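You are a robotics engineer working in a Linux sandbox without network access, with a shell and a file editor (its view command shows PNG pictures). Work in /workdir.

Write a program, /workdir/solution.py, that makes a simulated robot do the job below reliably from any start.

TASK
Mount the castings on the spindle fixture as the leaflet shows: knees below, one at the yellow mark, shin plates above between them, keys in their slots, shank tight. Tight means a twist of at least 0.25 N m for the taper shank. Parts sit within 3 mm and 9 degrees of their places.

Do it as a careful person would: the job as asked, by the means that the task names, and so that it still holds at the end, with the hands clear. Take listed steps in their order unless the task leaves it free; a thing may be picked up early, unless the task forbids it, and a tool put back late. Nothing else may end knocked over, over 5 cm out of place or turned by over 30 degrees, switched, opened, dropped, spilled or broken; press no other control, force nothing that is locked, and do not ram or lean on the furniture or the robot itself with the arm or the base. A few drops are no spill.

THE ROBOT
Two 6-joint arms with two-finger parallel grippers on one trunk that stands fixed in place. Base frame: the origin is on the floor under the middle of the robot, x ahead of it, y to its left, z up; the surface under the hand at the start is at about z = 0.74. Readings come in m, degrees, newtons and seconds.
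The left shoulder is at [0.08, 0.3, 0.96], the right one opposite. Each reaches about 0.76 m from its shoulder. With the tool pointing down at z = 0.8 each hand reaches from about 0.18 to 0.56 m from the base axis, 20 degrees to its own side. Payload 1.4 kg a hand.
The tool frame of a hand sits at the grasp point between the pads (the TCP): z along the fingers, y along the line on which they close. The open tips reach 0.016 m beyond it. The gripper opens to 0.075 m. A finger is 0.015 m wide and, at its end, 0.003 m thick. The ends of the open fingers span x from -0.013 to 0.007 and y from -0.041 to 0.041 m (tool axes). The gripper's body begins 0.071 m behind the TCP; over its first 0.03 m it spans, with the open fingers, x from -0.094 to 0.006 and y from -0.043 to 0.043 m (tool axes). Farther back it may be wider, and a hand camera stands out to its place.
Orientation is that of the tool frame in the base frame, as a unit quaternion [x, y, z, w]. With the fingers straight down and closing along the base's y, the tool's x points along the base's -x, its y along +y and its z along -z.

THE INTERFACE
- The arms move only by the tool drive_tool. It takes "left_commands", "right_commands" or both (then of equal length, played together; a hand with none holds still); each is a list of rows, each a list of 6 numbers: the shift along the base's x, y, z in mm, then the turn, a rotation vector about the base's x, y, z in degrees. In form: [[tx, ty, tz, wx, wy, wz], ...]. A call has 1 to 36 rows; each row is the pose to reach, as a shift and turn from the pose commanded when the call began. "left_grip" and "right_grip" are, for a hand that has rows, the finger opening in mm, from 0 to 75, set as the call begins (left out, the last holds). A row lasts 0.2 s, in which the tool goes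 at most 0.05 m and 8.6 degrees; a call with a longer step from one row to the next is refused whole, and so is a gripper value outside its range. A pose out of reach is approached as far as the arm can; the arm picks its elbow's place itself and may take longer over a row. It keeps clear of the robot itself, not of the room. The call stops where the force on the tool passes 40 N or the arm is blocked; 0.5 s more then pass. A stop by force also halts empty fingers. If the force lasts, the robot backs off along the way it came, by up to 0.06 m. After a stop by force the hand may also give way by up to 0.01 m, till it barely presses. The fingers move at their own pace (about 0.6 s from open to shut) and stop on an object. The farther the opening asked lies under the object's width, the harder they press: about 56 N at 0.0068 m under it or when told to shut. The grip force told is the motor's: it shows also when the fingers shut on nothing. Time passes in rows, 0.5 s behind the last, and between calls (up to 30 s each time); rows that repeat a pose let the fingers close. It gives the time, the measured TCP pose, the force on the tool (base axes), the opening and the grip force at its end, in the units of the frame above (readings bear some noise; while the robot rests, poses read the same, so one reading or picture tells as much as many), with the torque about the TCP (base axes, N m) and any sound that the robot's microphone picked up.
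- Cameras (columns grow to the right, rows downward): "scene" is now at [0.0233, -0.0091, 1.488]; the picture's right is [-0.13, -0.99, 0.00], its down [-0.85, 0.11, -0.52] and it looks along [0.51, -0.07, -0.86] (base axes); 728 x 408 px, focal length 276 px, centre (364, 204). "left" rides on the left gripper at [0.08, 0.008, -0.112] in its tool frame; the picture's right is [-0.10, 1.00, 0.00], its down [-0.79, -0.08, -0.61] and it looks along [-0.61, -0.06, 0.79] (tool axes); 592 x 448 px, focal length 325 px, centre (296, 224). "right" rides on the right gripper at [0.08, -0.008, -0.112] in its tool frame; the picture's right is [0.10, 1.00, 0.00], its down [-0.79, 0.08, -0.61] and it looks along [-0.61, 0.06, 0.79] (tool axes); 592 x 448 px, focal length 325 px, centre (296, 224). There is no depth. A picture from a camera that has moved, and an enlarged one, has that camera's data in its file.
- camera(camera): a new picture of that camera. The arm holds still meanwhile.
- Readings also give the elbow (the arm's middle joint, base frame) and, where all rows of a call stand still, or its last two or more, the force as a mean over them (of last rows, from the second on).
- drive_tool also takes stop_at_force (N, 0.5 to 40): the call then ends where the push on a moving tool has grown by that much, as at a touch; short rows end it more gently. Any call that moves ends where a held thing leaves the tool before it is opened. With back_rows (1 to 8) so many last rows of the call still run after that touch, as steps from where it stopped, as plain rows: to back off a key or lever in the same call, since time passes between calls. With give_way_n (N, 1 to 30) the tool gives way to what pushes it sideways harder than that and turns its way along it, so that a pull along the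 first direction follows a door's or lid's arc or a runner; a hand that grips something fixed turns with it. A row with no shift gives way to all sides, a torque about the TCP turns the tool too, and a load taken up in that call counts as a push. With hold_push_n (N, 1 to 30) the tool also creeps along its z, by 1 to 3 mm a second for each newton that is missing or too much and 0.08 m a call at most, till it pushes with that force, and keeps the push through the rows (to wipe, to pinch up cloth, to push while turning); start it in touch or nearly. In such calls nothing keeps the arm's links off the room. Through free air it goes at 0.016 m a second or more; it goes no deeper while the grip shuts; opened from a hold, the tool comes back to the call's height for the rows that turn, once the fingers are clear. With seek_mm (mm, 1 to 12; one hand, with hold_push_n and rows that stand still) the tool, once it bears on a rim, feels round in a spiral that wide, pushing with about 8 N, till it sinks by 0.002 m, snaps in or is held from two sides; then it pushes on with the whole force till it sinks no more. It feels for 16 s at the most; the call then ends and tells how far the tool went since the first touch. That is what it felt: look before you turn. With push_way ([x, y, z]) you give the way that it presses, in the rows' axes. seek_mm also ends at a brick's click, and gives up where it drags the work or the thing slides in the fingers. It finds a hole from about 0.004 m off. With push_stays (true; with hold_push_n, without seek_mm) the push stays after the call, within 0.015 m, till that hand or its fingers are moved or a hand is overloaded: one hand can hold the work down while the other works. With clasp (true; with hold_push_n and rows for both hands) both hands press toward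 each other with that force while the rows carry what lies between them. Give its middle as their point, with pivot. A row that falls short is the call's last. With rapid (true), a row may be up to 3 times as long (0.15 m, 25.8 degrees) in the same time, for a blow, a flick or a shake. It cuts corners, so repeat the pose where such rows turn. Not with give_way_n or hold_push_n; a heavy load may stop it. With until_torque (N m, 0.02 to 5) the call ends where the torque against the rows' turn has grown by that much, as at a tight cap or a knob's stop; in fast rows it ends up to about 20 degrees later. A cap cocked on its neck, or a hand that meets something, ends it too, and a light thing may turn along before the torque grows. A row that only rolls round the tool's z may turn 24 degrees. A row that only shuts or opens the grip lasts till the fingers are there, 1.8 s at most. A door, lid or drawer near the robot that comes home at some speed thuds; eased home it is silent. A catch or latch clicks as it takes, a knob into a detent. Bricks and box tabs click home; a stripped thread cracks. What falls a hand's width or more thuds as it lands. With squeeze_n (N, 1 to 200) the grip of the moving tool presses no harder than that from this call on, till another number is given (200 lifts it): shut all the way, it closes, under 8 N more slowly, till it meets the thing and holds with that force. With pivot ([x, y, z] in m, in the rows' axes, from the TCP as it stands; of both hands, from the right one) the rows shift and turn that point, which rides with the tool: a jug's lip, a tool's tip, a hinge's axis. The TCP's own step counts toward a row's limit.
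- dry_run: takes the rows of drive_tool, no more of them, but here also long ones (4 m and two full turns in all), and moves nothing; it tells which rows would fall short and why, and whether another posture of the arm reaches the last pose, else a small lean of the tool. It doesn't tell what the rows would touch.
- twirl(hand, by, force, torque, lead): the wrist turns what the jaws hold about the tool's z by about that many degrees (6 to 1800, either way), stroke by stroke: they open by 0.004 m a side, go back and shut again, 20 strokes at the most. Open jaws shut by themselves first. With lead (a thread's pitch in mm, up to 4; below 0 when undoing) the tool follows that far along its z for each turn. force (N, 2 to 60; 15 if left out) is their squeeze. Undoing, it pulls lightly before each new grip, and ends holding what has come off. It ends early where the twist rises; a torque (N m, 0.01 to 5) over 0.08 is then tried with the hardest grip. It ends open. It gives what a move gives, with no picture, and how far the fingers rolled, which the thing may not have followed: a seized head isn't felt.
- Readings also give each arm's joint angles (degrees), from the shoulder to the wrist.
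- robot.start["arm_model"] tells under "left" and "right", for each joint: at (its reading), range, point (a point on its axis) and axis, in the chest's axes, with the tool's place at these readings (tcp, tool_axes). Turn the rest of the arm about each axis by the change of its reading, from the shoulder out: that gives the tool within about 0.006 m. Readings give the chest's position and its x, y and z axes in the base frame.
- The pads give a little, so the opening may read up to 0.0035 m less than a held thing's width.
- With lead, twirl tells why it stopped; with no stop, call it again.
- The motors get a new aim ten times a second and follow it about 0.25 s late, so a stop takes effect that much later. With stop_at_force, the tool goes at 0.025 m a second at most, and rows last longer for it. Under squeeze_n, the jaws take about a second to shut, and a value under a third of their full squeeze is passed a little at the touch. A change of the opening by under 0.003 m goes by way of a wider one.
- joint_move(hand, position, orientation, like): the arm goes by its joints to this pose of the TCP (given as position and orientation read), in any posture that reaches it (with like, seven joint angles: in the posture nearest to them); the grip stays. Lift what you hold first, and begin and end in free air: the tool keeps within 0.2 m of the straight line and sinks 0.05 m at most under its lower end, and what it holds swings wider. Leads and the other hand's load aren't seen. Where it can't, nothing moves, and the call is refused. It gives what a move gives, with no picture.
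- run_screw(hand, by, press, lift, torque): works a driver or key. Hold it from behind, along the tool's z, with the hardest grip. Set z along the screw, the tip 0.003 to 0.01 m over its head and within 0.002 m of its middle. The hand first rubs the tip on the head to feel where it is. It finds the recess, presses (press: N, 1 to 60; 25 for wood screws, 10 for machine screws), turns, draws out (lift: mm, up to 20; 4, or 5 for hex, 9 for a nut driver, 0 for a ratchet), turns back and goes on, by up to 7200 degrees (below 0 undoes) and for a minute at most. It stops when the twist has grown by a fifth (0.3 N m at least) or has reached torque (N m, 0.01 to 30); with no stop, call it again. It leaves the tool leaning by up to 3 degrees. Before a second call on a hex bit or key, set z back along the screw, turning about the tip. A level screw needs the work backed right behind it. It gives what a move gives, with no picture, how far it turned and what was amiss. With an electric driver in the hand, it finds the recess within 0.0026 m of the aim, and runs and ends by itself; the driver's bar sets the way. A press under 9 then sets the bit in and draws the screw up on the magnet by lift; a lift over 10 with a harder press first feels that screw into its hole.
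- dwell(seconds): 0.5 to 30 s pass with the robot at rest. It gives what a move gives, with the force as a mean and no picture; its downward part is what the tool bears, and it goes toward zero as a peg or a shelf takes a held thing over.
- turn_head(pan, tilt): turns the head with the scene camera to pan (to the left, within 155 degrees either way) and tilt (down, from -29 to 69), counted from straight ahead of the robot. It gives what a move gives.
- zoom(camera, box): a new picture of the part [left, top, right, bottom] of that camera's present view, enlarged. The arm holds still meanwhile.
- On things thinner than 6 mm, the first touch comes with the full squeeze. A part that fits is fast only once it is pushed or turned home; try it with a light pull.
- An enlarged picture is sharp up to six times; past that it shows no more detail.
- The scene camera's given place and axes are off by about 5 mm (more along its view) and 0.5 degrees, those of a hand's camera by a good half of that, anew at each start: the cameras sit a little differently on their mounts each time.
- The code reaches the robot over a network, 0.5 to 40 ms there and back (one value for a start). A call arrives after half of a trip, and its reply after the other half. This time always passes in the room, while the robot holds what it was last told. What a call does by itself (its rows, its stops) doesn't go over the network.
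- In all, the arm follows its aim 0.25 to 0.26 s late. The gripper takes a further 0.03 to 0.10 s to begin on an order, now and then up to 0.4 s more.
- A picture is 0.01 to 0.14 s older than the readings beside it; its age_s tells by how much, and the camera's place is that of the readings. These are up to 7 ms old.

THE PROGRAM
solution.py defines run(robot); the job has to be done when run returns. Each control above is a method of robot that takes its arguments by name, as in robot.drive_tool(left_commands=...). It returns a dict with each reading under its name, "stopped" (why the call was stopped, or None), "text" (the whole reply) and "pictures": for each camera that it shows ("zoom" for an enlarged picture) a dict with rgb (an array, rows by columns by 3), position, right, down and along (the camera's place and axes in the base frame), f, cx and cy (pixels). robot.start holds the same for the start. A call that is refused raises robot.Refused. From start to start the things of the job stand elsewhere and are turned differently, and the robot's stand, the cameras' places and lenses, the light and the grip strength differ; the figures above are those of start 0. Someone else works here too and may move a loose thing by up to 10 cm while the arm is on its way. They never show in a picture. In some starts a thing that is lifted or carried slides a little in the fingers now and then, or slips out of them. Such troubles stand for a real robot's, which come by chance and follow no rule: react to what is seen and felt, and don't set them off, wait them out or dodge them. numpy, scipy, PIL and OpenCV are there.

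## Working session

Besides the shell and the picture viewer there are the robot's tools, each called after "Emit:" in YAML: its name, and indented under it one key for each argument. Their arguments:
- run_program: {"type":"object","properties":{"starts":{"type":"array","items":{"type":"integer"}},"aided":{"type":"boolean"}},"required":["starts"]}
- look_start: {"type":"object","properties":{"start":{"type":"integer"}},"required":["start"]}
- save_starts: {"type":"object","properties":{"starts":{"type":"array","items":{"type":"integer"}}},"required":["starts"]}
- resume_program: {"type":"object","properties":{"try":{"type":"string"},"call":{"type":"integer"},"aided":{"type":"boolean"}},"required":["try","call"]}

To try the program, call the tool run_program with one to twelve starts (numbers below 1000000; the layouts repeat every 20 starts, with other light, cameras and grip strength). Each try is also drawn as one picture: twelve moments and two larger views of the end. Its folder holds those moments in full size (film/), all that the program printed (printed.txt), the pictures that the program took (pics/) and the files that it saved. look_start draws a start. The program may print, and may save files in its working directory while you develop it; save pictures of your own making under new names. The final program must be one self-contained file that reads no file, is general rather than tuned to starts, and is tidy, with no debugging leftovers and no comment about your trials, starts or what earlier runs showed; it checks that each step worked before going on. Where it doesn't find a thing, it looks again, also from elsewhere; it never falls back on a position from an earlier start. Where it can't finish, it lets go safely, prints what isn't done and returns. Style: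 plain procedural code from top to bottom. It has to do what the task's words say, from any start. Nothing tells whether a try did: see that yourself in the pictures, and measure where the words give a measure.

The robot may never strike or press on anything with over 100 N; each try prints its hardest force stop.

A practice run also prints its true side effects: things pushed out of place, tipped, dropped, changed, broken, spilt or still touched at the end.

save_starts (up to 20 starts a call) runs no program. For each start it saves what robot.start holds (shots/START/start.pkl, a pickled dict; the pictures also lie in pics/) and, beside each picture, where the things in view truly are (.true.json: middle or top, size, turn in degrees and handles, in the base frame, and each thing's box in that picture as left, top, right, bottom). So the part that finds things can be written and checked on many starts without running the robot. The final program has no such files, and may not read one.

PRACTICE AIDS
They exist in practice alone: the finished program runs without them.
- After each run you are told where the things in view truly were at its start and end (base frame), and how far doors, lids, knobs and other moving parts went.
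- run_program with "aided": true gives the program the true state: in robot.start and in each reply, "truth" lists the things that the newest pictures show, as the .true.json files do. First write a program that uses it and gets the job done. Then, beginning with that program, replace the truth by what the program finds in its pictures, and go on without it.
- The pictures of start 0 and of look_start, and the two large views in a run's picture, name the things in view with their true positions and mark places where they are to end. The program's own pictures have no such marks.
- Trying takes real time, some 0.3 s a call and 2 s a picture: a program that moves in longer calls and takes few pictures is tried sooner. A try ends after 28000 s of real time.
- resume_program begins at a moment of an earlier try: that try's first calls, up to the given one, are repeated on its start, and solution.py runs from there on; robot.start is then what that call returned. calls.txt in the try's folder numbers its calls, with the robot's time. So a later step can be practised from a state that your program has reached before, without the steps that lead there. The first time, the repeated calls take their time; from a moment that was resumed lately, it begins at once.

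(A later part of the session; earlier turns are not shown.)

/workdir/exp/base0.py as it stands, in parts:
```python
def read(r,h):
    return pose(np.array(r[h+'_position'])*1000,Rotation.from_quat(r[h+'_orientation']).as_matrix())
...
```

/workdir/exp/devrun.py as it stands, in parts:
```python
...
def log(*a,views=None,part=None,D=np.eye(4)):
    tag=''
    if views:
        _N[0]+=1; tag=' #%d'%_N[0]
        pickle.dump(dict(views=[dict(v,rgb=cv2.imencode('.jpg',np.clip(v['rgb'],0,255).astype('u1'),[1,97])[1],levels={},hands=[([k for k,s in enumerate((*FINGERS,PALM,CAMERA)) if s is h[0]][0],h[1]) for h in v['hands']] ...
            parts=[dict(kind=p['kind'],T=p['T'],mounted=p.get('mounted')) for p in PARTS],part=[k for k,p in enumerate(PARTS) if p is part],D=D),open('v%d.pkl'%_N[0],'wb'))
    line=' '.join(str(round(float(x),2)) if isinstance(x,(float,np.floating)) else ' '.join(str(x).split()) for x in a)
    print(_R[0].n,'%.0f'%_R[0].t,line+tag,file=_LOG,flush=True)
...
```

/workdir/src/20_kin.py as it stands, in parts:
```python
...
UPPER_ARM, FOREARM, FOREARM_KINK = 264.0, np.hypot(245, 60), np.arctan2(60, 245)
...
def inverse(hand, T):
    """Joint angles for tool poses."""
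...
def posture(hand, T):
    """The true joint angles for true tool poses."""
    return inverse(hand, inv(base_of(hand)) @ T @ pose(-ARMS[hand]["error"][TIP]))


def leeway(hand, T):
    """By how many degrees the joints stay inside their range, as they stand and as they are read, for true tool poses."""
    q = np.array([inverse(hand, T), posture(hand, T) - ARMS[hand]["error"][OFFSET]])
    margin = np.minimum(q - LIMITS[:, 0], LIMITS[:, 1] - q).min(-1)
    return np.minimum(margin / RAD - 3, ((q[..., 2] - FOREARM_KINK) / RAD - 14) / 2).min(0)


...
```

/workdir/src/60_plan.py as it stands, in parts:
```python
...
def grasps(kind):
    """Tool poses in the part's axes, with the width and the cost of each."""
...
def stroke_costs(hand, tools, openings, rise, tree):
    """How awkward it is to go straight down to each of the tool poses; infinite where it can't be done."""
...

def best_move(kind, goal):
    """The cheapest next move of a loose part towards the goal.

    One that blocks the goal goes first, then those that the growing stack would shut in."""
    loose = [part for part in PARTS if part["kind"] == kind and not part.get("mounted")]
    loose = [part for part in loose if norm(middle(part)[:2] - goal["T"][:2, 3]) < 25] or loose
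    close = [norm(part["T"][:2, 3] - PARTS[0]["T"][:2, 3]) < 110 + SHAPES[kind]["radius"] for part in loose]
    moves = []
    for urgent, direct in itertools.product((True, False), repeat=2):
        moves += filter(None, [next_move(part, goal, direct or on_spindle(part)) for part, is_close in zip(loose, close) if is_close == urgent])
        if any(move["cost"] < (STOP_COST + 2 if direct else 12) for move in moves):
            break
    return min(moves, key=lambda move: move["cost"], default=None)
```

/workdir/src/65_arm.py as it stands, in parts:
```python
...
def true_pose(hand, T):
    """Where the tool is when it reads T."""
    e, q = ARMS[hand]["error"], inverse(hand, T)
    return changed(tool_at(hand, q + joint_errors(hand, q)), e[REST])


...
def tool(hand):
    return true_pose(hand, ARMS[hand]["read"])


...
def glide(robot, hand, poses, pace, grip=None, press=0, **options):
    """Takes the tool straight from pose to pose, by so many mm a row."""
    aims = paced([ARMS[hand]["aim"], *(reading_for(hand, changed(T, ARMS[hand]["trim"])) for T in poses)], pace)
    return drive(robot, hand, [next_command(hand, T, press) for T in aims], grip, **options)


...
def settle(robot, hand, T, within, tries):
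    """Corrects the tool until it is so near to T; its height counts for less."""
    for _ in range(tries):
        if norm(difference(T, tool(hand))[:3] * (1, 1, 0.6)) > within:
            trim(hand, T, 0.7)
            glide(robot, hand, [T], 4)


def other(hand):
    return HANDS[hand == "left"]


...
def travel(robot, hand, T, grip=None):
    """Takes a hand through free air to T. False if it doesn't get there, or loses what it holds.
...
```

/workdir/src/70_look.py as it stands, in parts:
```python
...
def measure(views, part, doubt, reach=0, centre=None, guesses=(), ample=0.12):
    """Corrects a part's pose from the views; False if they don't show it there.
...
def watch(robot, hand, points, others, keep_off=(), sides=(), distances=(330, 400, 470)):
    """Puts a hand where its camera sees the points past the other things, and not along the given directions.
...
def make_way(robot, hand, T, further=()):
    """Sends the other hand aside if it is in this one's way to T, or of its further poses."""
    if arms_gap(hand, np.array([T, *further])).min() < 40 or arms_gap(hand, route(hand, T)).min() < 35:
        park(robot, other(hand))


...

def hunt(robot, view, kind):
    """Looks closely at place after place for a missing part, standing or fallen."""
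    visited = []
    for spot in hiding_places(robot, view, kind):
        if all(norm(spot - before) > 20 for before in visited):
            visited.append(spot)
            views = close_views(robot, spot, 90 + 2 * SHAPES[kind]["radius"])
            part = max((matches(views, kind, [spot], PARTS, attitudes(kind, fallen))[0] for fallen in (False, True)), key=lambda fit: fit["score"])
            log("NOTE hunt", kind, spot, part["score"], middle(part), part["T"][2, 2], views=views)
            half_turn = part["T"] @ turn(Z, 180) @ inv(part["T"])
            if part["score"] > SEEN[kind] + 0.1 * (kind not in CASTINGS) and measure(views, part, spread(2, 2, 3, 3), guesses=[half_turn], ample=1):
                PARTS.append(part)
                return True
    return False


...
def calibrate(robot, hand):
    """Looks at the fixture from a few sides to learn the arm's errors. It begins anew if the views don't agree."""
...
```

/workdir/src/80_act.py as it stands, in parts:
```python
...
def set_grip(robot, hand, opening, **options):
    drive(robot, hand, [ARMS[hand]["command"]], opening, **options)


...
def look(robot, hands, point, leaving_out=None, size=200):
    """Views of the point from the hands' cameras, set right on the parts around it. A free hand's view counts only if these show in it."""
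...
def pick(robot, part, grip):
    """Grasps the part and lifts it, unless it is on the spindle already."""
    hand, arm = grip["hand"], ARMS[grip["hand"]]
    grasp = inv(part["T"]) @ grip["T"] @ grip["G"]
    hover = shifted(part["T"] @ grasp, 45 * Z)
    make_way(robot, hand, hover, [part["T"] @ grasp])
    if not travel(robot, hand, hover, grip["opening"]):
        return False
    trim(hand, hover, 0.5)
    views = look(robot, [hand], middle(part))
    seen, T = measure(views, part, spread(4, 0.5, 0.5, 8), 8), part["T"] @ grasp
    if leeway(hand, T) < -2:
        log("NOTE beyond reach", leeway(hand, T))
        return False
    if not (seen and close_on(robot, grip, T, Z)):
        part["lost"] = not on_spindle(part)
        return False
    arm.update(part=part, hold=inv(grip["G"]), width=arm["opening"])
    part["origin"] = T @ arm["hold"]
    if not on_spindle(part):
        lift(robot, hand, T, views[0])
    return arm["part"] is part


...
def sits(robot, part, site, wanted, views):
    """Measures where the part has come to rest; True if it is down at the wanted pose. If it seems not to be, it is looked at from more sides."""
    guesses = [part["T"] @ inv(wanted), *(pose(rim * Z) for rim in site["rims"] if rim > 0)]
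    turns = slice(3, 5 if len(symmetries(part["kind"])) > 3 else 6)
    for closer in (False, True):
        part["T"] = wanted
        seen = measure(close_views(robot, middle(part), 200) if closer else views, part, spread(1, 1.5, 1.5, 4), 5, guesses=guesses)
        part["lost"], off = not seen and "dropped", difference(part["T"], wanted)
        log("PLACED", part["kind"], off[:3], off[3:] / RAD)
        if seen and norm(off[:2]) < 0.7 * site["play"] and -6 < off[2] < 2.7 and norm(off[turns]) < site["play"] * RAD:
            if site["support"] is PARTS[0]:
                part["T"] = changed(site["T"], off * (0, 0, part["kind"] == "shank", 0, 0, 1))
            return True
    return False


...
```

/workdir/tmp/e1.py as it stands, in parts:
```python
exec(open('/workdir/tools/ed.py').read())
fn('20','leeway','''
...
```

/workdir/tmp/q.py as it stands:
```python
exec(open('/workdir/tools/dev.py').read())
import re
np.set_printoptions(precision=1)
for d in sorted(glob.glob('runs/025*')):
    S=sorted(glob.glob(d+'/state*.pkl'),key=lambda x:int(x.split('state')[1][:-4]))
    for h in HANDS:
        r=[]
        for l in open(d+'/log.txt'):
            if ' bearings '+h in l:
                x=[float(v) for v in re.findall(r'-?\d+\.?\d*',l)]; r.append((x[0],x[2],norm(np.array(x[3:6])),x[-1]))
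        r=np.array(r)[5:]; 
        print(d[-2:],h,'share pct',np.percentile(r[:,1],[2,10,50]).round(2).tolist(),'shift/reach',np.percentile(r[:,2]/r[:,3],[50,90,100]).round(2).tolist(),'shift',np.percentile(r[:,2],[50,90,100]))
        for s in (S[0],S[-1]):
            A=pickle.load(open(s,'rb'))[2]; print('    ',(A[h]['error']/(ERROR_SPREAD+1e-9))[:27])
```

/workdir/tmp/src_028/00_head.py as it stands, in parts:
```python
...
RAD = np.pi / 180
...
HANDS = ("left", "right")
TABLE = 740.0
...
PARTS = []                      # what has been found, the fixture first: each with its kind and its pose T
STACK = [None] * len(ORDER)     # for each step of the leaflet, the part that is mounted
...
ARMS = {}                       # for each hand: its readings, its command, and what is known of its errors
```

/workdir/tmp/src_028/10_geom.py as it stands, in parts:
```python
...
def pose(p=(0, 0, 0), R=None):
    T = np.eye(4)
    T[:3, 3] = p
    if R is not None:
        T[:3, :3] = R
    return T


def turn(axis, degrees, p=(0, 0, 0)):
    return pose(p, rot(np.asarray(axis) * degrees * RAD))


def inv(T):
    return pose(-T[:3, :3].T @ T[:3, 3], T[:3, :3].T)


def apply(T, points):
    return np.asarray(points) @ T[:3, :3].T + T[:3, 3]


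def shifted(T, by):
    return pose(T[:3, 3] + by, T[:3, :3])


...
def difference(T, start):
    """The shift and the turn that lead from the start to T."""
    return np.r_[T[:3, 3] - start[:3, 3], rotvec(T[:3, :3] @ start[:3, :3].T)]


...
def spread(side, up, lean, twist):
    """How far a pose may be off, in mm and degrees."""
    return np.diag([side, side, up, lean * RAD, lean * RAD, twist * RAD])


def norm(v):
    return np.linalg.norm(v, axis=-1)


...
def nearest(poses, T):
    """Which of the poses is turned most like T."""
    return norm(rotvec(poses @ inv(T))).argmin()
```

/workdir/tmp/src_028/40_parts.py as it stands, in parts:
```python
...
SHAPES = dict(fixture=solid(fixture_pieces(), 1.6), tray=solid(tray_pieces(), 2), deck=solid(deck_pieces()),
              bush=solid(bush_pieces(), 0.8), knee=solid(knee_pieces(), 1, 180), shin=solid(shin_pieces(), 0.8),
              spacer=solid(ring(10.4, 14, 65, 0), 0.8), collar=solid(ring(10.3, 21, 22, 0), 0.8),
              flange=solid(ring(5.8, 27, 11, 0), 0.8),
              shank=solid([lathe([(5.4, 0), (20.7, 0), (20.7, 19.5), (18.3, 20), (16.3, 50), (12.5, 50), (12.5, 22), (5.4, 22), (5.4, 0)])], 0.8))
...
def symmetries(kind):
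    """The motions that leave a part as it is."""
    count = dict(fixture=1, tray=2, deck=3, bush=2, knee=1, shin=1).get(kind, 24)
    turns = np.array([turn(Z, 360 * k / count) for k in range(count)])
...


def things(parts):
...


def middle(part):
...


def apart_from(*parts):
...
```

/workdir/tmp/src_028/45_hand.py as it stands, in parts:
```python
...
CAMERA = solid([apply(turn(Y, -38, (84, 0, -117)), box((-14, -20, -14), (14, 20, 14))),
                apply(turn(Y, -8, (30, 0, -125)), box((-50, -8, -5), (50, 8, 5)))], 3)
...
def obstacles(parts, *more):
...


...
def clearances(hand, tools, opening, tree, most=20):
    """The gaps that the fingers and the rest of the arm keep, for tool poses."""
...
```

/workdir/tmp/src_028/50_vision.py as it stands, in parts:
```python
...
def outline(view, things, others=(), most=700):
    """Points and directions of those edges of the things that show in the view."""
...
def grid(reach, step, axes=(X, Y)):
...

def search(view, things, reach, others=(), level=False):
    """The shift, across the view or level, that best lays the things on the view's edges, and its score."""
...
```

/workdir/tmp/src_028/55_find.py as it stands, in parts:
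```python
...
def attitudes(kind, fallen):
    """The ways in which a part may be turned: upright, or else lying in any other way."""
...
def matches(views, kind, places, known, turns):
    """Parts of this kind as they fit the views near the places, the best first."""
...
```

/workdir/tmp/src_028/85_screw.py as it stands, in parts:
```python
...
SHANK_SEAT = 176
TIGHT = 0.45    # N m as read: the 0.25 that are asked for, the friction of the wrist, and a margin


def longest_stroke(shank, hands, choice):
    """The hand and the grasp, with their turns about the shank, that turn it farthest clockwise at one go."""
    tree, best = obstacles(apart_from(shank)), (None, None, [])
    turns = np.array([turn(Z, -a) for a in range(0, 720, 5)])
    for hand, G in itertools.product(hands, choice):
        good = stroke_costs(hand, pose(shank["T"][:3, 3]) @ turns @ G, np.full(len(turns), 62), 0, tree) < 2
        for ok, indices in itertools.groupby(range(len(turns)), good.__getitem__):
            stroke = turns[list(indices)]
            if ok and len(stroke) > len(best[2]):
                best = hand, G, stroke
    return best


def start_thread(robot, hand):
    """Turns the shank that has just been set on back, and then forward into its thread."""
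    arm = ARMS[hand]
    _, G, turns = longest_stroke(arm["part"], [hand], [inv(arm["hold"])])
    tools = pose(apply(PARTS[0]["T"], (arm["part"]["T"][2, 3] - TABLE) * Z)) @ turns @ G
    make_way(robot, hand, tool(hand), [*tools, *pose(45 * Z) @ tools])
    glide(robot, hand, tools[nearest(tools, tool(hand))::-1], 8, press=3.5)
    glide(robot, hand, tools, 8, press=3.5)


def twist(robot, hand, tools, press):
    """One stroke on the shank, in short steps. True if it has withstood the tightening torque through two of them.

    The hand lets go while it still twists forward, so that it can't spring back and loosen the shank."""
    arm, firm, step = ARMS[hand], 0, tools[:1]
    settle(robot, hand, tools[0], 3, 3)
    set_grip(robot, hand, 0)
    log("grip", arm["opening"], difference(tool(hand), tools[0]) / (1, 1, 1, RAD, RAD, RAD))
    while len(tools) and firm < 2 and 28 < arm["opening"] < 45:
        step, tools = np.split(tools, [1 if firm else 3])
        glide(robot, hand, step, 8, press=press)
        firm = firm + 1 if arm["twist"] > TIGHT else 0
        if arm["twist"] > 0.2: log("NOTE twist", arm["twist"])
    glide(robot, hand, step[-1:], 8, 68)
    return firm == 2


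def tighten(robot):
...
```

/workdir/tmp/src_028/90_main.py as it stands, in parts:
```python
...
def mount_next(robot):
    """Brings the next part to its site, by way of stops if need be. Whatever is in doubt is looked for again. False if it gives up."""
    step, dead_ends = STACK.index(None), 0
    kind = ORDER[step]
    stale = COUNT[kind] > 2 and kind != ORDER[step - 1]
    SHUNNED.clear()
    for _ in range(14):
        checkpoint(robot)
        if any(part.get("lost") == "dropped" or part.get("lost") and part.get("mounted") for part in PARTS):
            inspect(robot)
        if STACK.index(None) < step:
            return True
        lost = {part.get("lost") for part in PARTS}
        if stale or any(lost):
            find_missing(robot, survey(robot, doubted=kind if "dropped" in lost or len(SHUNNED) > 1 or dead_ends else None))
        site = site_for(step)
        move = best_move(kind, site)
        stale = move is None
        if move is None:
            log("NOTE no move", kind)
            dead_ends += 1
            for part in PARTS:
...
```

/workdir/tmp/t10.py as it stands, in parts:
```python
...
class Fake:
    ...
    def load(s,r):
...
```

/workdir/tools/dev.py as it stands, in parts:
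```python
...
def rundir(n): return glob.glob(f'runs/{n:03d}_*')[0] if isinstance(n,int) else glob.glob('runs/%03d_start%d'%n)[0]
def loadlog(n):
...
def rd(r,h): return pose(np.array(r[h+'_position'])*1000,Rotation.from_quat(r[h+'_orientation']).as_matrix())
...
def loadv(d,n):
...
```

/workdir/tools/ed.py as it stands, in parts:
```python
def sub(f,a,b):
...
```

```bash
cd /workdir && grep -n -A8 "def symmetries" src/40_parts.py && cat > tmp/e2.py <<'E'
exec(open('/workdir/tools/ed.py').read())
sub('80','''    seen, T = measure(views, part, spread(4, 0.5, 0.5, 8), 8), part["T"] @ grasp
    if leeway(hand, T) < -2:
        log("NOTE beyond reach", leeway(hand, T))
''','''    seen = measure(views, part, spread(4, 0.5, 0.5, 0.01 if part["kind"] in ROUND else 8), 8)
    T = part["T"] @ grasp
    if leeway(hand, T) < -2.5 or clearances(hand, T[None], grip["opening"], obstacles(apart_from(part)))[1].min() < 3:
        log("NOTE beyond reach", leeway(hand, T))
''')
sub('80','''5 if len(symmetries(part["kind"])) > 3 else 6''','''5 if part["kind"] in ROUND else 6''')
sub('60','''def best_move(kind, goal):''','''def shut_in(part):
    """True if the part stands so near the fixture, or behind it, that the stack will be in the way."""
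    x, y, _ = part["T"][:3, 3] - PARTS[0]["T"][:3, 3]
    return np.hypot(x - np.clip(x, 0, 80), y) < 110 + SHAPES[part["kind"]]["radius"]


def best_move(kind, goal):''')
sub('60','''    close = [norm(part["T"][:2, 3] - PARTS[0]["T"][:2, 3]) < 110 + SHAPES[kind]["radius"] for part in loose]
''','')
sub('60','''for part, is_close in zip(loose, close) if is_close == urgent]''','''for part in loose if shut_in(part) == urgent]''')
s=open('/workdir/src/85_screw.py').read()
s=s[:s.index('def longest_stroke')]+'''def longest_stroke(shank, hands, choice):
    """The hand and the grasp, with their turns about the shank, that turn it farthest clockwise at one go."""
    tree, turns = obstacles(apart_from(shank)), np.array([turn(Z, -a) for a in range(0, 720, 5)])
    best = hands[0], choice[0], turns[:0]
    for hand, G in itertools.product(hands, choice):
        good = stroke_costs(hand, pose(shank["T"][:3, 3]) @ turns @ G, np.full(len(turns), 62), 45, tree) < 2
        for ok, indices in itertools.groupby(range(len(turns)), good.__getitem__):
            stroke = turns[list(indices)]
            if ok and len(stroke) > len(best[2]):
                best = hand, G, stroke
    return best


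def start_thread(robot, hand):
    """Turns the shank that has just been set on back, and then forward into its thread."""
    arm = ARMS[hand]
    _, G, turns = longest_stroke(arm["part"], [hand], [inv(arm["hold"])])
    tools = pose(apply(PARTS[0]["T"], (arm["part"]["T"][2, 3] - TABLE) * Z)) @ turns @ G
    log("NOTE start thread", len(tools))
    if len(tools):
        make_way(robot, hand, tool(hand), [*tools, *pose(45 * Z) @ tools])
        glide(robot, hand, tools[nearest(tools, tool(hand))::-1], 8, press=3.5)
        glide(robot, hand, tools, 8, press=3.5)


def twist(robot, hand, tools, press):
    """One stroke on the shank, in short steps. It tells if all went well, and if the shank withstood the torque through two steps.

    The hand lets go while it still twists forward, so that it can't spring back and loosen the shank."""
    arm, firm, well = ARMS[hand], 0, True
    if not glide(robot, hand, tools[nearest(tools, tool(hand))::-1], 8):
        return False, False
    settle(robot, hand, tools[0], 3, 3)
    log("grip", difference(tool(hand), tools[0]) / (1, 1, 1, RAD, RAD, RAD))
    if norm(difference(tools[0], tool(hand))[:3]) > 7:
        return False, False
    set_grip(robot, hand, 0)
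    while well and len(tools) and firm < 2:
        step, tools = np.split(tools, [1 if firm else 3])
        well = 28 < arm["opening"] < 45 and glide(robot, hand, step, 8, press=press)
        firm = firm + 1 if well and arm["twist"] > TIGHT else 0
        if arm["twist"] > 0.2: log("NOTE twist", arm["twist"])
    glide(robot, hand, step[-1:] if well else [tool(hand)], 8, 68)
    return well, firm == 2


def screw_down(robot, hand, grips):
    """Works the shank through the grips, stroke by stroke, watched by the other hand.

    True once it is at its seat and has withstood the torque in two strokes running; False if the strokes bring it no farther."""
    shank = STACK[-1]
    tools, heights, firm, well = pose(shank["T"][:3, 3]) @ grips, [shank["T"][2, 3] - TABLE], 0, True
    hover = shifted(tools[len(tools) // 2], 45 * Z)
    make_way(robot, hand, hover)
    if not travel(robot, hand, hover, 68):
        return False
    watch(robot, other(hand), apply(shank["T"], grid(15, 15) + 8 * Z), things(apart_from(shank)), [*tools[::4], *pose(60 * Z) @ tools[::4]])
    look(robot, [hand], middle(shank), shank)
    settle(robot, hand, hover, 3, 2)
    while well and firm < 2 and (len(heights) < 8 or heights[-1] < heights[-8] - 1):
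        well, withstood = twist(robot, hand, pose(shank["T"][:3, 3]) @ grips, 3 * (heights[-1] > SHANK_SEAT + 6))
        measure(look(robot, [other(hand)], middle(shank), shank), shank, spread(0.3, 1.5, 1, 0.01))
        heights.append(shank["T"][2, 3] - TABLE)
        log("height", heights[-1])
        shank["T"] = pose(apply(PARTS[0]["T"], heights[-1] * Z))
        firm = firm + 1 if withstood else 0
    glide(robot, hand, [shifted(tool(hand), 45 * Z)], 10)
    return firm == 2 and heights[-1] < SHANK_SEAT + 2.5


def tighten(robot):
    """Screws the shank tight. If a hand doesn't manage, the other takes over, and the strokes get shorter."""
    hands = HANDS
    for cut in (0, 1, 4, 4):
        hand, G, turns = longest_stroke(STACK[-1], hands, [G for G in grasps("shank")[0] if G[2, 2] < -0.3])
        log("NOTE stroke", hand, len(turns), np.arccos(-G[2, 2]) / RAD, G[2, 0])
        if len(turns) > 2 * cut + 8 and screw_down(robot, hand, turns[cut:len(turns) - cut] @ G):
            return True
        hands = [other(hand)]
    return False
'''
s=s.replace("TIGHT = 0.45 ","TIGHT = 0.5  ")
open('/workdir/src/85_screw.py','w').write(s)
sub('90','''        lost = {part.get("lost") for part in PARTS}
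''','''        if attempt == 5:
            for hand in HANDS:
                calibrate(robot, hand)
        lost = {part.get("lost") for part in PARTS}
''')
sub('90','for _ in range(14):','for attempt in range(14):')
E
python3 tmp/e2.py; sed -n 78,105p src/40_parts.py; cat src/55_find.py | sed -n 95,167p
```

```text
86:def symmetries(kind):
87-    """The motions that leave a part as it is."""
88-    count = dict(fixture=1, tray=2, deck=3, bush=2, knee=1, shin=1).get(kind, 24)
89-    turns = np.array([turn(Z, 360 * k / count) for k in range(count)])
90-    flip = turn(X, 180, 2 * SHAPES[kind]["middle"])
91-    return np.r_[turns, flip @ turns] if kind in ("spacer", "collar", "flange") else turns
92-
93-
94-def things(parts):
SHAPES["fixture"]["labels"] = box((-85, -12, 9), (-64, 12, 10))
SHAPES["tray"]["labels"] = np.r_[box((-80, -40, 7), (-63, 40, 8)), box((63, -40, 7), (80, 40, 8))]
COUNT = dict(fixture=1, tray=1, deck=2, flange=1, shank=1, collar=1, spacer=1, shin=3, knee=3, bush=6)
WEIGHT = dict(deck=2.1, flange=1.5, shank=2.5, collar=0.1, spacer=1.1, shin=0.4, knee=1.5, bush=0.0)
SEEN = dict.fromkeys(COUNT, 0.42) | dict(tray=0.3, knee=0.36, shin=0.38)     # the least share of its edges that a part shows
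CASTINGS = ("knee", "shin")


def symmetries(kind):
    """The motions that leave a part as it is."""
    count = dict(fixture=1, tray=2, deck=3, bush=2, knee=1, shin=1).get(kind, 24)
    turns = np.array([turn(Z, 360 * k / count) for k in range(count)])
    flip = turn(X, 180, 2 * SHAPES[kind]["middle"])
    return np.r_[turns, flip @ turns] if kind in ("spacer", "collar", "flange") else turns


def things(parts):
    return [(SHAPES[part["kind"]], part["T"]) for part in parts]


def middle(part):
    return apply(part["T"], SHAPES[part["kind"]]["middle"])


def apart_from(*parts):
    return [other for other in PARTS if not any(other is part for part in parts)]



def attitudes(kind, fallen):
    """The ways in which a part may be turned: upright, or else lying in any other way."""
    step = dict(fixture=8, tray=5, deck=6).get(kind, 15)
    if not fallen:
        return [rot(Z * a * RAD) for a in range(0, 360 // len(symmetries(kind)), step)]
    if kind in ("knee", "shin"):
        ups = [(lean, way) for lean in range(40, 181, 20) for way in np.linspace(0, 360, int(18 * np.sin(lean * RAD)) + 2)[1:]]
    else:
        ups = dict(bush=[(90, 0), (90, 90), (180, 0)], deck=[(180, 0)], shank=[(90, 0), (180, 0)]).get(kind, [(90, 0)])
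    return [rot(Z * a * RAD) @ rot(Y * lean * RAD) @ rot(Z * way * RAD) for lean, way in ups for a in range(0, 360, step)]


def likeness(full, part, share, known):
    """The share of a part's edges that were found, more or less as its shade and its place speak for it."""
    view = reduced(full, 1)
    points = outline(view, things([part]), (), 200)[0]
    free = ~hidden(view["T"][:3, 3], points, things(known) + view["hands"])
    if free.sum() < 15 or any(norm(middle(part) - middle(other)) < 18 for other in known if other["kind"] != "tray"):
        return 0.0
    u, v = project(view, 0.75 * points[free] + 0.25 * points[free].mean(0)).round().astype(int).T
    shade = np.percentile(view["rgb"][v, u, 1], 70) / np.median(view["rgb"][::8, ::8, 1])
    in_cup = part["kind"] in CASTINGS and part["T"][2, 2] > 0.99 and any(
        norm(apply(tray["T"], CUPS) - part["T"][:3, 3]).min() < 4 for tray in known if tray["kind"] == "tray")
    return share * min(1, 0.4 + 1.2 * free.mean()) + 0.12 * in_cup - 0.25 * (part["kind"] == "bush" and shade < 1.1)


def matches(views, kind, places, known, turns):
    """Parts of this kind as they fit the views near the places, the best first."""
    shape, others = SHAPES[kind], things(known)
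    large, fits = shape["radius"] > 60, []
    for view in views:
        coarse = reduced(view, level_for(view, places[0], 2.6 if large else 1.3))
        coarse = dict(coarse, maps=np.where(np.pad(covered(coarse, known, 3), 1), np.float32(0.3), edge_maps(coarse)))
        trials = []
        for spot in places:
            here = []
            for R in turns:
                T = pose(spot - R @ MARK, R) if kind == "fixture" else resting(kind, R, spot, known)
                D, score = search(coarse, [(shape, T)], 40 if len(turns) < 100 else 28, level=True)
                here.append((score, D @ T))
            trials += sorted(here, key=lambda trial: -trial[0])[:2 + len(turns) // 50]
        for share, T in sorted(trials, key=lambda trial: -trial[0])[:30]:
            T = resting(kind, T[:3, :3], apply(T, shape["middle"]), [] if large else known)
            doubt = spread(5, 1, 0.2, 10) if T[2, 2] > 0.99 and len(views) == 1 else spread(5, 5, 12, 12)
            for used, scales in (([view], (2.6 if large else 1.3, 1.3)), (views, (2.6, 1.3)[len(views) == 1:] + (0.7, 0.7))):
                D, share, _ = align(used, [(shape, T)], doubt, others, scales=scales)
                T = D @ T
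            fits.append(dict(kind=kind, T=T))
            fits[-1]["score"] = max(likeness(each, fits[-1], share, known) for each in views)
    return sorted(fits, key=lambda part: -part["score"])


def find(view, kind, count, known):
    """Up to so many more upright parts of this kind in the overview."""
    found = []
    for enough in dict(tray=(0.4, 0.3), knee=(0.6, 0.6)).get(kind, (0.6, 0.48)):
        places = spots(view, kind, known + found)[:30] if len(found) < count else []
        for part in matches([view], kind, places, known + found, attitudes(kind, False)) if places else ():
            if len(found) < count and part["score"] > enough and all(
                    norm(middle(part) - middle(other)) > 0.8 * SHAPES[kind]["radius"] for other in found):
                found.append(part)
    return found


def clutter(full):
    """Points on the near sides of the foreign things."""
    columns = np.flatnonzero(full["foreign"].any(0))[::3]
    rows = len(full["foreign"]) - full["foreign"][::-1, columns].argmax(0)
    feet = on_level(reduced(full, 1), np.c_[columns, rows], TABLE)
    return np.concatenate([feet + (0.15 * z, 0, z) for z in range(0, 200, 6)])
```

```bash
cd /workdir && python3 - <<'E'
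exec(open('/workdir/tools/ed.py').read())
sub('40','''CASTINGS = ("knee", "shin")
''','''CASTINGS, ROUND = ("knee", "shin"), ("spacer", "collar", "flange", "shank")
''')
E
grep -n -B1 -A6 "def bush" src/40_parts.py; cat tools/v.py; timeout 100 python3 tools/v.py 028_start68 58,60 0 400 | head
```

```text
27-
28:def bush_pieces():
29-    slot, floor = 2.38, 27.9
30-    angles = np.linspace(1, -1, 7) * np.arccos(slot / 5.86)
31-    bore = 5.86 * np.c_[np.cos(angles), -np.sin(angles)]
32-    wall = np.array([(slot, -12), (9.5, -12), (9.5, -4), (9.5, 0), (9.5, 4), (9.5, 12), (slot, 12)])
33-    halves = [np.c_[points[[0, *range(7), 6]], [min(z, floor)] + [z] * 7 + [min(z, floor)]] for points, z in
34-              ((wall * 0, 0), (wall, 0), (wall, floor), (wall, 34), (bore, 34), (bore, floor), (bore, 10), (bore * 0, 10))]
# v.py run n[,n..] [crop] [size]: overlays (green = measured part, red = before, cyan = others)
exec(open('/workdir/tools/dev.py').read())
crop=float(sys.argv[3]) if len(sys.argv)>3 else 0; size=int(sys.argv[4]) if len(sys.argv)>4 else 400; ims=[]
if os.path.exists('tmp/a.png'): os.remove('tmp/a.png')
for n in sys.argv[2].split(','):
    o=loadv(sys.argv[1],n); p=o['part']
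    for v in o['views']:
        im=v['rgb'][:,:,::-1].copy(); M=np.array([[1.,0,0],[0,1,0]])
        if crop and p:
            q=project(v,apply(p['T'],SHAPES[p['kind']]['corners'])); c=(q.min(0)+q.max(0))/2; s=size/crop/(q.max(0)-q.min(0)).max(); M=np.array([[s,0,size/2-s*c[0]],[0,s,size/2-s*c[1]]])
            im=cv2.warpAffine(im,M,(size,size),flags=cv2.INTER_CUBIC)
        rest=things(apart_from(p)); me=moved(o['D'],things([p])) if p else []
        for th,ot,col in ((rest,me+v['hands'],(255,255,0)),(v['hands'],rest+me,(255,0,255)),(me,rest+v['hands'],(0,255,0))):
            if th and len(sys.argv)<6:
                for u,w in (project(v,outline(v,th,ot,6000)[0])@M[:,:2].T+M[:,2]).round().astype(int):
                    if 0<=w<im.shape[0] and 0<=u<im.shape[1]: im[w,u]=col
        cv2.putText(im,n,(3,14),0,0.5,(0,255,255),1); ims.append(im)
sheet(ims,4 if crop else 2)
```

View /workdir/tmp/a.png

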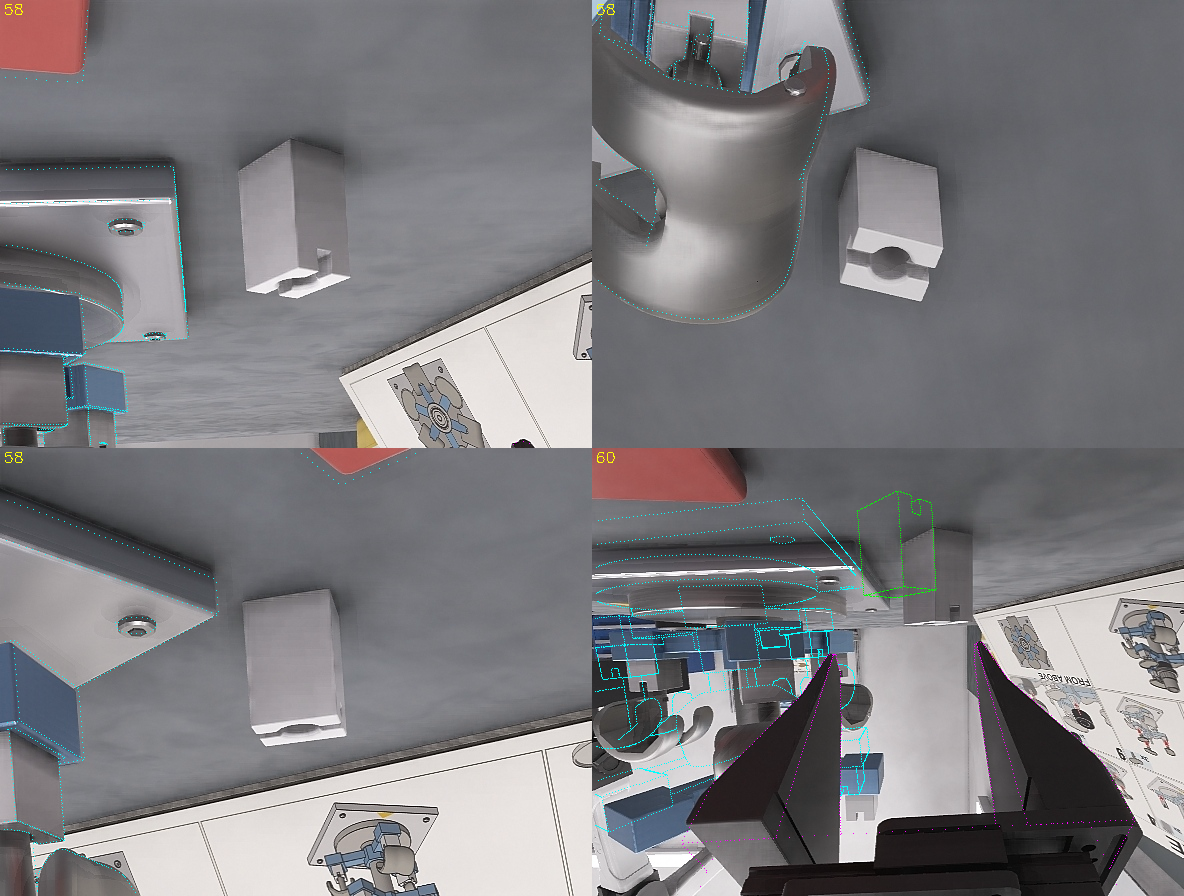

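```bash
cd /workdir && timeout 100 python3 tools/q.py 28 68 391 393 | head -5; timeout 100 python3 tools/q.py 28 68 428 430 | head -5; grep -n -A32 "^def align" src/50_vision.py; grep -n -A22 "^def outline" src/50_vision.py; cat > tmp/t21.py <<'E'
exec(open('/workdir/tools/dev.py').read())
run=(28,68)
import re
st=max(int(re.findall(r'state(\d+)',f)[0]) for f in glob.glob(rundir(run)+'/state*') if int(re.findall(r'state(\d+)',f)[0])<=392)
P,C,A,S,_=pickle.load(open(rundir(run)+f'/state{st}.pkl','rb')); ARMS.update(A)
L={e[0]:e for e in loadlog(run)}
for n in (391,428):
    T=true_pose('left',rd(L[n][3],'left')); print(st,inverse('left',T)/RAD,posture('left',T)/RAD,leeway('left',T),apply(T,CAMERA['skin'])[:,2].min(),A['left']['error'][18:21])
for k in (58,64):
    o=loadv('028_start68',k); V=o['views']
    for fallen in (False,True):
        p=matches(V,'bush',[np.array([616.4,85.1,756.2])],PARTS,attitudes('bush',fallen))[0]
        print(k,p['score'],p['T'][2,2],[len(outline(v,things([p]),things(PARTS)+v['hands'],100000)[0]) for v in V])
E
timeout 300 python3 tmp/t21.py 2>&1 | head -20
```

```text
391 l 9 8.3s [ 9. 78. 29. 55. 30. -68.] [-0.2 -0.6 0.6 -1. 0.4 0.4] [4. 2. 3.] [-14. -0. 2.] [ 0.1 -0.1 0.1] 59 
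393 l 27 6.1s [-71. 5. 93. 60. 91. 3.] [ 0. 0.4 -0.1 -0.2 -0.6 -0.5] [ 2. 1. -1.] [ 1. -3. -3.] [ 0.1 -0. 0. ] 59 
428 l 9 8.9s [ 9. 81. 22. 59. 30. -69.] [-0.3 -0.1 -1. -0.5 -0.1 -0.1] [6. 2. 6.] [-7. 1. 2.] [0.1 0. 0.1] 59 
430 l 27 6.1s [-71. 5. 93. 59. 91. 3.] [ 0.1 0.4 -0.3 0.1 -0.5 -0.1] [ 2. 0. -1.] [1. 4. 3.] [-0. 0. -0.] 59 
89:def align(views, things, doubt, others=(), centre=None, scales=(0.8, 0.35, 0.15), first=np.zeros(6)):
90-    """Moves the things as one, within the doubt, until their edges lie on those of the views.
91-
92-    Gives the motion, the share of the edges that were found, and how firmly they fix the motion.
93-    Outlines may look a little swollen or shrunk: that is a seventh unknown beside the motion."""
94-    centre = apply(things[-1][1], things[-1][0]["middle"]) if centre is None else centre
95-    doubt = block_diag(doubt, 0.25)
96-    amount, share, firm = np.r_[first, 0], 0.0, np.zeros((7, 7))
97-    for scale in scales:
98-        change, found = doubt[:6] @ amount, []
99-        for full in views:
100-            view = reduced(full, level_for(full, centre, scale))
101-            points, ways = outline(view, moved(about(centre, change), things), [*others, *view["hands"]])
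102-            if len(points) > 8:
103-                pixels, normals = across(view, points, ways)
104-                pull = np.stack([((project(view, points + 0.01 * e) - pixels) * normals).sum(1) * 100 for e in (X, Y, Z)], 1)
105-                trust = 1 / (0.3 ** 2 + (0.12 * norm(pull)) ** 2) / max(len(points) / 40, 4)
106-                arms = points - centre - change[:3]
107-                found.append((np.c_[pull, np.cross(arms, pull), (arms * pull).sum(1) / norm(points.std(0))], trust,
108-                              *edge_offsets(view, pixels, normals, 5)))
109-        if not found:
110-            break
111-        J, trust, offsets, clear = map(np.concatenate, zip(*found))
112-        A, first = J @ doubt, amount
113-        for width in (2.5, 2.0, 1.6, 1.3, 1.0, 1.0, 0.8, 0.8, 0.8):
114-            votes = clear * np.exp(-0.5 * ((offsets - (A @ (amount - first))[:, None]) / width) ** 2)
115-            total = votes.sum(1) + 1e-9
116-            weight = trust * total / (total + 0.15)
117-            aim = (votes * offsets).sum(1) / total + A @ first
118-            amount = np.linalg.solve((A.T * weight) @ A + np.eye(len(amount)), A.T @ (weight * aim))
119-        share = (clear * np.exp(-0.5 * ((offsets - (A @ (amount - first))[:, None]) / 1.3) ** 2)).max(1).mean()
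120-        firm = (J.T * weight) @ J
121-    return about(centre, doubt[:6] @ amount), share, (firm - np.outer(firm[6], firm[6]) / (firm[6, 6] + 16))[:6, :6]
30:def outline(view, things, others=(), most=700):
31-    """Points and directions of those edges of the things that show in the view."""
32-    eye, points, ways = view["T"][:3, 3], [], []
33-    for shape, T in things:
34-        rays = apply(inv(T), eye) - shape["points"]
35-        one, other = np.einsum("ij,ij->i", rays, shape["one"]) > 0, np.einsum("ij,ij->i", rays, shape["other"]) > 0
36-        shows = (one != other) | (shape["sharp"] & one)
37-        points.append(apply(T, shape["points"][shows]))
38-        ways.append(shape["way"][shows] @ T[:3, :3].T)
39-    points, ways = np.concatenate(points), np.concatenate(ways)
40-    keep = np.flatnonzero(inside(view, project(view, points)) & (abs((unit(points - eye) * ways).sum(1)) < 0.97))
41-    keep = np.random.default_rng(0).permutation(keep)[:most * 2]
42-    keep = keep[~hidden(eye, points[keep], [*things, *others])][:most]
43-    return points[keep], ways[keep]
44-
45-
46-def across(view, points, ways):
47-    """Pixels of edge points, and the unit normals of their edges in the picture."""
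48-    pixels = project(view, points)
49-    return pixels, unit(project(view, points + 0.1 * ways) - pixels)[..., ::-1] * (1, -1)
50-
51-
52-def reduced(view, level):
392 [  8.33  84.81  13.76  63.74  31.5  -70.19] [  8.26  77.82  28.77  56.52  31.18 -70.15] -7.0 784.6959893561191 [ 5.46 -2.37 -4.59]
392 [  8.2   84.55  13.76  64.21  31.25 -70.85] [  8.13  80.92  21.88  60.52  30.93 -70.82] -7.0 787.0582404873314 [ 5.46 -2.37 -4.59]
58 0.7324162835976095 0.9999664565612626 [383, 406, 371]
58 0.7372734079406494 -0.9999375218857266 [312, 304, 305]
64 0.7147022789694165 0.9999497147249583 [384, 406, 371]
64 0.7221867950523095 -0.9999428485945207 [311, 304, 306]
```

```bash
cd /workdir && python3 - <<'E'
exec(open('/workdir/tools/ed.py').read())
sub('70','''def hunt(robot, view, kind):''','''def evidence(views, part):
    """How much speaks for a fit: of two that fit equally well, the one that explains more edges is right."""
    return (part["score"] - 0.35) * sum(len(outline(view, things([part]), things(PARTS), 3000)[0]) for view in views)


def hunt(robot, view, kind):''')
sub('70','''            part = max((matches(views, kind, [spot], PARTS, attitudes(kind, fallen))[0] for fallen in (False, True)), key=lambda fit: fit["score"])
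''','''            fits = [fit for fallen in (False, True) for fit in matches(views, kind, [spot], PARTS, attitudes(kind, fallen))[:4]]
            part = max(fits, key=lambda fit: evidence(views, fit))
''')
sub('20','''((q[..., 2] - FOREARM_KINK) / RAD - 14) / 2).min(0)''','''((q[..., 2] - FOREARM_KINK) / RAD - 18) / 1.8).min(0)''')
E
cat > tmp/t22.py <<'E'
exec(open('/workdir/tools/dev.py').read())
import re
from multiprocessing import Pool
jobs=[]
for f in sorted(glob.glob('runs/02[3-8]_start*/log.txt')):
    for l in open(f):
        m=re.search(r'NOTE hunt (\w+) \[(.*?)\] ([\d.]+) \[(.*?)\] (\S+) #(\d+)',l)
        if m and float(m[3])>.38: jobs.append((f.split('/')[1],*m.groups()))
def g(j):
    run,kind,spot,sc,mid,up,k=j; V=loadv(run,k)['views']; spot=np.array(spot.split(),float)
    fits=[fit for fallen in (False, True) for fit in matches(V, kind, [spot], PARTS, attitudes(kind, fallen))[:4]]
    a=max(fits,key=lambda f:f['score']); b=max(fits,key=lambda f:evidence(V,f))
    return run,k,kind,sc,up,'%.2f %.2f | %.2f %.2f  angle %.0f'%(a['score'],a['T'][2,2],b['score'],b['T'][2,2],np.arccos(min(1,a['T'][:3,2]@b['T'][:3,2]))/RAD),['%.2f/%.0f/%.0f'%(f['score'],evidence(V,f),np.arccos(np.clip(f['T'][:3,2]@b['T'][:3,2],-1,1))/RAD) for f in fits]
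for o in Pool(2).imap(g,jobs): print(*o,flush=True)
E
timeout 550 python3 tmp/t22.py 2>&1 | tr -d "'" | head -40
```

```text
023_start20 2 knee 0.61 -0.86 0.61 -0.86 | 0.61 -0.86  angle 0 [0.29/-44/148, 0.23/-135/152, 0.23/-155/159, 0.21/-151/141, 0.61/300/0, 0.60/299/0, 0.60/300/0, 0.60/299/0]
023_start22 2 knee 0.64 0.22 0.63 0.22 | 0.63 0.22  angle 0 [0.24/-92/76, 0.24/-72/78, 0.22/-119/53, 0.21/-122/103, 0.63/257/0, 0.63/255/0, 0.63/253/0, 0.63/253/0]
023_start22 51 knee 0.6 -0.94 0.60 -0.94 | 0.60 -0.94  angle 0 [0.22/-117/145, 0.22/-133/168, 0.22/-161/140, 0.19/-173/158, 0.60/314/0, 0.60/314/0, 0.60/314/0, 0.60/316/0]
023_start22 55 knee 0.4 0.1 0.39 -0.06 | 0.39 -0.06  angle 0 [0.24/-66/104, 0.20/-100/107, 0.18/-166/110, 0.18/-107/64, 0.39/13/0, 0.36/6/10, 0.34/-6/91, 0.33/-13/25]
023_start22 71 knee 0.58 -0.86 0.58 -0.86 | 0.58 -0.86  angle 0 [0.28/-72/146, 0.23/-148/158, 0.21/-144/171, 0.20/-142/145, 0.58/292/0, 0.58/292/0, 0.57/286/0, 0.57/285/0]
023_start22 83 knee 0.55 0.02 0.55 0.02 | 0.55 0.02  angle 0 [0.23/-107/88, 0.22/-133/76, 0.21/-152/60, 0.21/-155/61, 0.55/254/0, 0.55/250/0, 0.54/240/0, 0.54/240/0]
023_start22 87 knee 0.61 0.33 0.61 0.33 | 0.61 0.33  angle 0 [0.23/-156/81, 0.23/-131/34, 0.22/-150/72, 0.21/-156/96, 0.61/312/0, 0.61/315/0, 0.61/314/0, 0.60/309/0]
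023_start22 103 knee 0.61 -0.91 0.60 -0.91 | 0.60 -0.91  angle 0 [0.29/-65/168, 0.26/-98/155, 0.25/-66/164, 0.23/-114/152, 0.60/345/0, 0.60/340/0, 0.60/339/0, 0.60/336/0]
023_start22 115 knee 0.6 -0.94 0.60 -0.95 | 0.60 -0.94  angle 0 [0.24/-111/170, 0.23/-135/148, 0.21/-142/128, 0.21/-180/158, 0.60/316/0, 0.60/316/0, 0.59/313/0, 0.59/311/0]
025_start32 40 knee 0.61 -0.95 0.61 -0.95 | 0.61 -0.95  angle 0 [0.22/-174/143, 0.20/-173/160, 0.19/-174/173, 0.19/-184/157, 0.61/340/0, 0.60/330/0, 0.60/328/0, 0.60/327/0]
025_start32 94 shin 0.7 -1.0 0.70 -1.00 | 0.70 -1.00  angle 0 [0.35/2/160, 0.33/-35/134, 0.27/-124/162, 0.26/-155/161, 0.70/483/0, 0.70/482/0, 0.70/482/0, 0.70/480/0]
025_start38 43 knee 0.62 -0.74 0.61 -0.74 | 0.61 -0.74  angle 0 [0.33/-23/122, 0.17/-176/147, 0.17/-203/137, 0.16/-193/147, 0.61/364/0, 0.61/363/0, 0.61/360/0, 0.61/361/0]
026_start40 2 knee 0.61 -0.86 0.59 -0.86 | 0.59 -0.86  angle 0 [0.23/-106/159, 0.22/-107/131, 0.22/-124/127, 0.20/-157/143, 0.59/274/0, 0.59/272/0, 0.59/272/0, 0.59/273/0]
026_start42 2 knee 0.61 0.2 0.61 0.20 | 0.61 0.20  angle 0 [0.28/-57/80, 0.20/-155/94, 0.19/-117/101, 0.19/-112/74, 0.61/210/0, 0.60/205/0, 0.60/205/0, 0.60/203/0]
026_start42 59 deck 0.59 1.0 0.59 1.00 | 0.59 1.00  angle 0 [0.59/928/0, 0.58/916/0, 0.58/913/0, 0.58/901/0, 0.44/288/178, 0.44/284/178, 0.44/282/178, 0.43/274/178]
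026_start42 66 deck 0.72 1.0 0.71 1.00 | 0.71 1.00  angle 0 [0.71/1411/0, 0.71/1409/0, 0.71/1407/0, 0.71/1407/0, 0.44/296/179, 0.44/292/179, 0.44/291/179, 0.43/274/179]
026_start45 2 knee 0.64 -0.96 0.64 -0.96 | 0.64 -0.96  angle 0 [0.24/-111/146, 0.22/-147/152, 0.21/-186/149, 0.18/-198/144, 0.64/367/0, 0.63/364/0, 0.63/366/0, 0.50/192/0]
026_start45 17 bush 0.71 1.0 0.71 1.00 | 0.71 1.00  angle 0 [0.71/454/0, 0.71/451/0, 0.71/451/0, 0.71/450/0, 0.67/294/180, 0.67/294/180, 0.67/294/180, 0.67/294/180]
026_start45 33 knee 0.61 -0.97 0.60 -0.97 | 0.60 -0.97  angle 0 [0.24/-84/155, 0.23/-152/150, 0.22/-174/135, 0.21/-142/166, 0.60/332/0, 0.60/330/0, 0.60/329/0, 0.60/328/0]
026_start45 111 flange 0.41 0.92 0.40 0.92 | 0.40 0.92  angle 0 [0.40/19/0, 0.18/-194/40, 0.16/-181/26, 0.24/-107/105, 0.18/-104/106, 0.17/-147/69, 0.17/-100/139]
026_start45 112 flange 0.71 1.0 0.71 1.00 | 0.71 1.00  angle 0 [0.71/421/0, 0.71/425/0, 0.71/423/0, 0.27/-89/130, 0.25/-121/100, 0.19/-182/61, 0.18/-189/84]
026_start47 94 flange 0.74 1.0 0.73 1.00 | 0.73 1.00  angle 0 [0.73/451/0, 0.73/456/0, 0.73/449/0, 0.27/-99/77, 0.26/-103/103, 0.24/-118/85, 0.19/-185/73]
026_start53 2 knee 0.64 -0.85 0.62 -0.85 | 0.62 -0.85  angle 0 [0.24/-92/149, 0.24/-101/146, 0.23/-118/141, 0.22/-138/133, 0.62/324/0, 0.62/322/0, 0.62/320/0, 0.62/319/0]
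026_start53 54 spacer 0.7 1.0 0.70 1.00 | 0.70 1.00  angle 0 [0.70/298/0, 0.65/261/1, 0.16/-158/26, 0.27/-52/131, 0.24/-103/113, 0.24/-76/55, 0.17/-93/89]
026_start53 59 spacer 0.69 -0.0 0.69 -0.00 | 0.69 -0.00  angle 0 [0.30/-47/53, 0.13/-154/67, 0.12/-256/104, 0.69/352/0, 0.69/348/180, 0.68/348/0, 0.68/344/180]
026_start53 99 shin 0.65 1.0 0.66 1.00 | 0.66 1.00  angle 0 [0.66/628/0, 0.65/616/0, 0.29/-121/3, 0.28/-147/14, 0.31/-79/20, 0.26/-166/63, 0.24/-197/52, 0.24/-208/62]
026_start53 132 knee 0.5 -0.75 0.50 -0.75 | 0.50 -0.75  angle 0 [0.22/-139/121, 0.21/-143/117, 0.20/-146/129, 0.17/-212/126, 0.50/204/0, 0.50/198/0, 0.50/197/0, 0.49/192/1]
026_start53 136 bush 0.48 0.28 0.48 0.09 | 0.48 0.09  angle 0 [0.48/71/0, 0.25/-105/101, 0.21/-46/76, 0.20/-138/130, 0.43/35/12, 0.42/44/173, 0.39/23/179, 0.34/-5/99]
026_start53 137 bush 0.4 -0.32 0.38 -0.10 | 0.38 -0.10  angle 0 [0.29/-29/119, 0.24/-11/69, 0.17/-126/111, 0.16/-57/124, 0.38/12/0, 0.28/-41/141, 0.20/-75/102, 0.19/-59/44]
026_start53 138 bush 0.39 1.0 0.47 1.00 | 0.47 1.00  angle 0 [0.47/34/0, 0.36/2/27, 0.25/-45/32, 0.22/-28/63, 0.25/-73/93, 0.21/-85/134, 0.18/-164/90, 0.17/-24/142]
026_start53 148 bush 0.44 -0.04 0.42 0.15 | 0.42 0.15  angle 0 [0.28/-45/29, 0.25/-109/90, 0.18/-129/118, 0.14/-178/45, 0.42/40/0, 0.41/39/174, 0.40/27/176, 0.33/-13/165]
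026_start53 156 bush 0.47 0.04 0.47 0.04 | 0.47 0.04  angle 0 [0.40/44/90, 0.38/25/89, 0.30/-51/84, 0.24/-89/90, 0.47/63/0, 0.38/18/11, 0.38/17/179, 0.38/19/178]
026_start53 160 bush 0.5 0.11 0.51 0.86 | 0.51 0.86  angle 0 [0.51/99/0, 0.29/-58/38, 0.27/-88/37, 0.25/-99/34, 0.44/44/86, 0.44/51/91, 0.43/46/83, 0.43/46/88]
026_start53 163 bush 0.43 0.18 0.44 0.19 | 0.44 0.19  angle 0 [0.11/-178/85, 0.10/-101/45, 0.00/-2/76, -0.03/-309/85, 0.44/51/0, 0.30/-35/162, 0.24/-84/14, 0.20/-38/65]
026_start53 168 bush 0.46 0.06 0.48 0.04 | 0.48 0.04  angle 0 [0.40/27/91, 0.29/-58/102, 0.28/-40/104, 0.27/-71/94, 0.48/58/0, 0.41/33/170, 0.41/31/176, 0.41/12/93]
026_start55 2 knee 0.47 0.41 0.35 -0.11 | 0.35 -0.11  angle 0 [0.24/-118/107, 0.24/-112/107, 0.22/-131/117, 0.22/-159/93, 0.35/4/0, 0.33/-21/34, 0.32/-27/54, 0.32/-37/11]
026_start55 44 knee 0.59 -0.94 0.59 -0.94 | 0.59 -0.94  angle 0 [0.24/-136/155, 0.21/-141/143, 0.21/-174/163, 0.21/-142/133, 0.59/327/0, 0.59/319/0, 0.59/322/0, 0.59/322/0]
026_start55 49 knee 0.63 -0.95 0.62 -0.95 | 0.62 -0.95  angle 0 [0.24/-117/149, 0.21/-130/142, 0.21/-152/161, 0.20/-204/165, 0.62/371/0, 0.62/370/0, 0.62/367/0, 0.62/368/0]
026_start55 54 knee 0.58 -0.95 0.58 -0.95 | 0.58 -0.95  angle 0 [0.26/-132/176, 0.24/-114/163, 0.21/-154/162, 0.20/-151/164, 0.58/309/0, 0.58/309/0, 0.58/312/0, 0.58/306/0]
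026_start56 2 knee 0.52 0.51 0.51 0.51 | 0.51 0.51  angle 0 [0.21/-166/123, 0.19/-175/77, 0.19/-143/40, 0.17/-199/89, 0.51/163/0, 0.50/162/1, 0.50/163/0, 0.50/161/0]
```

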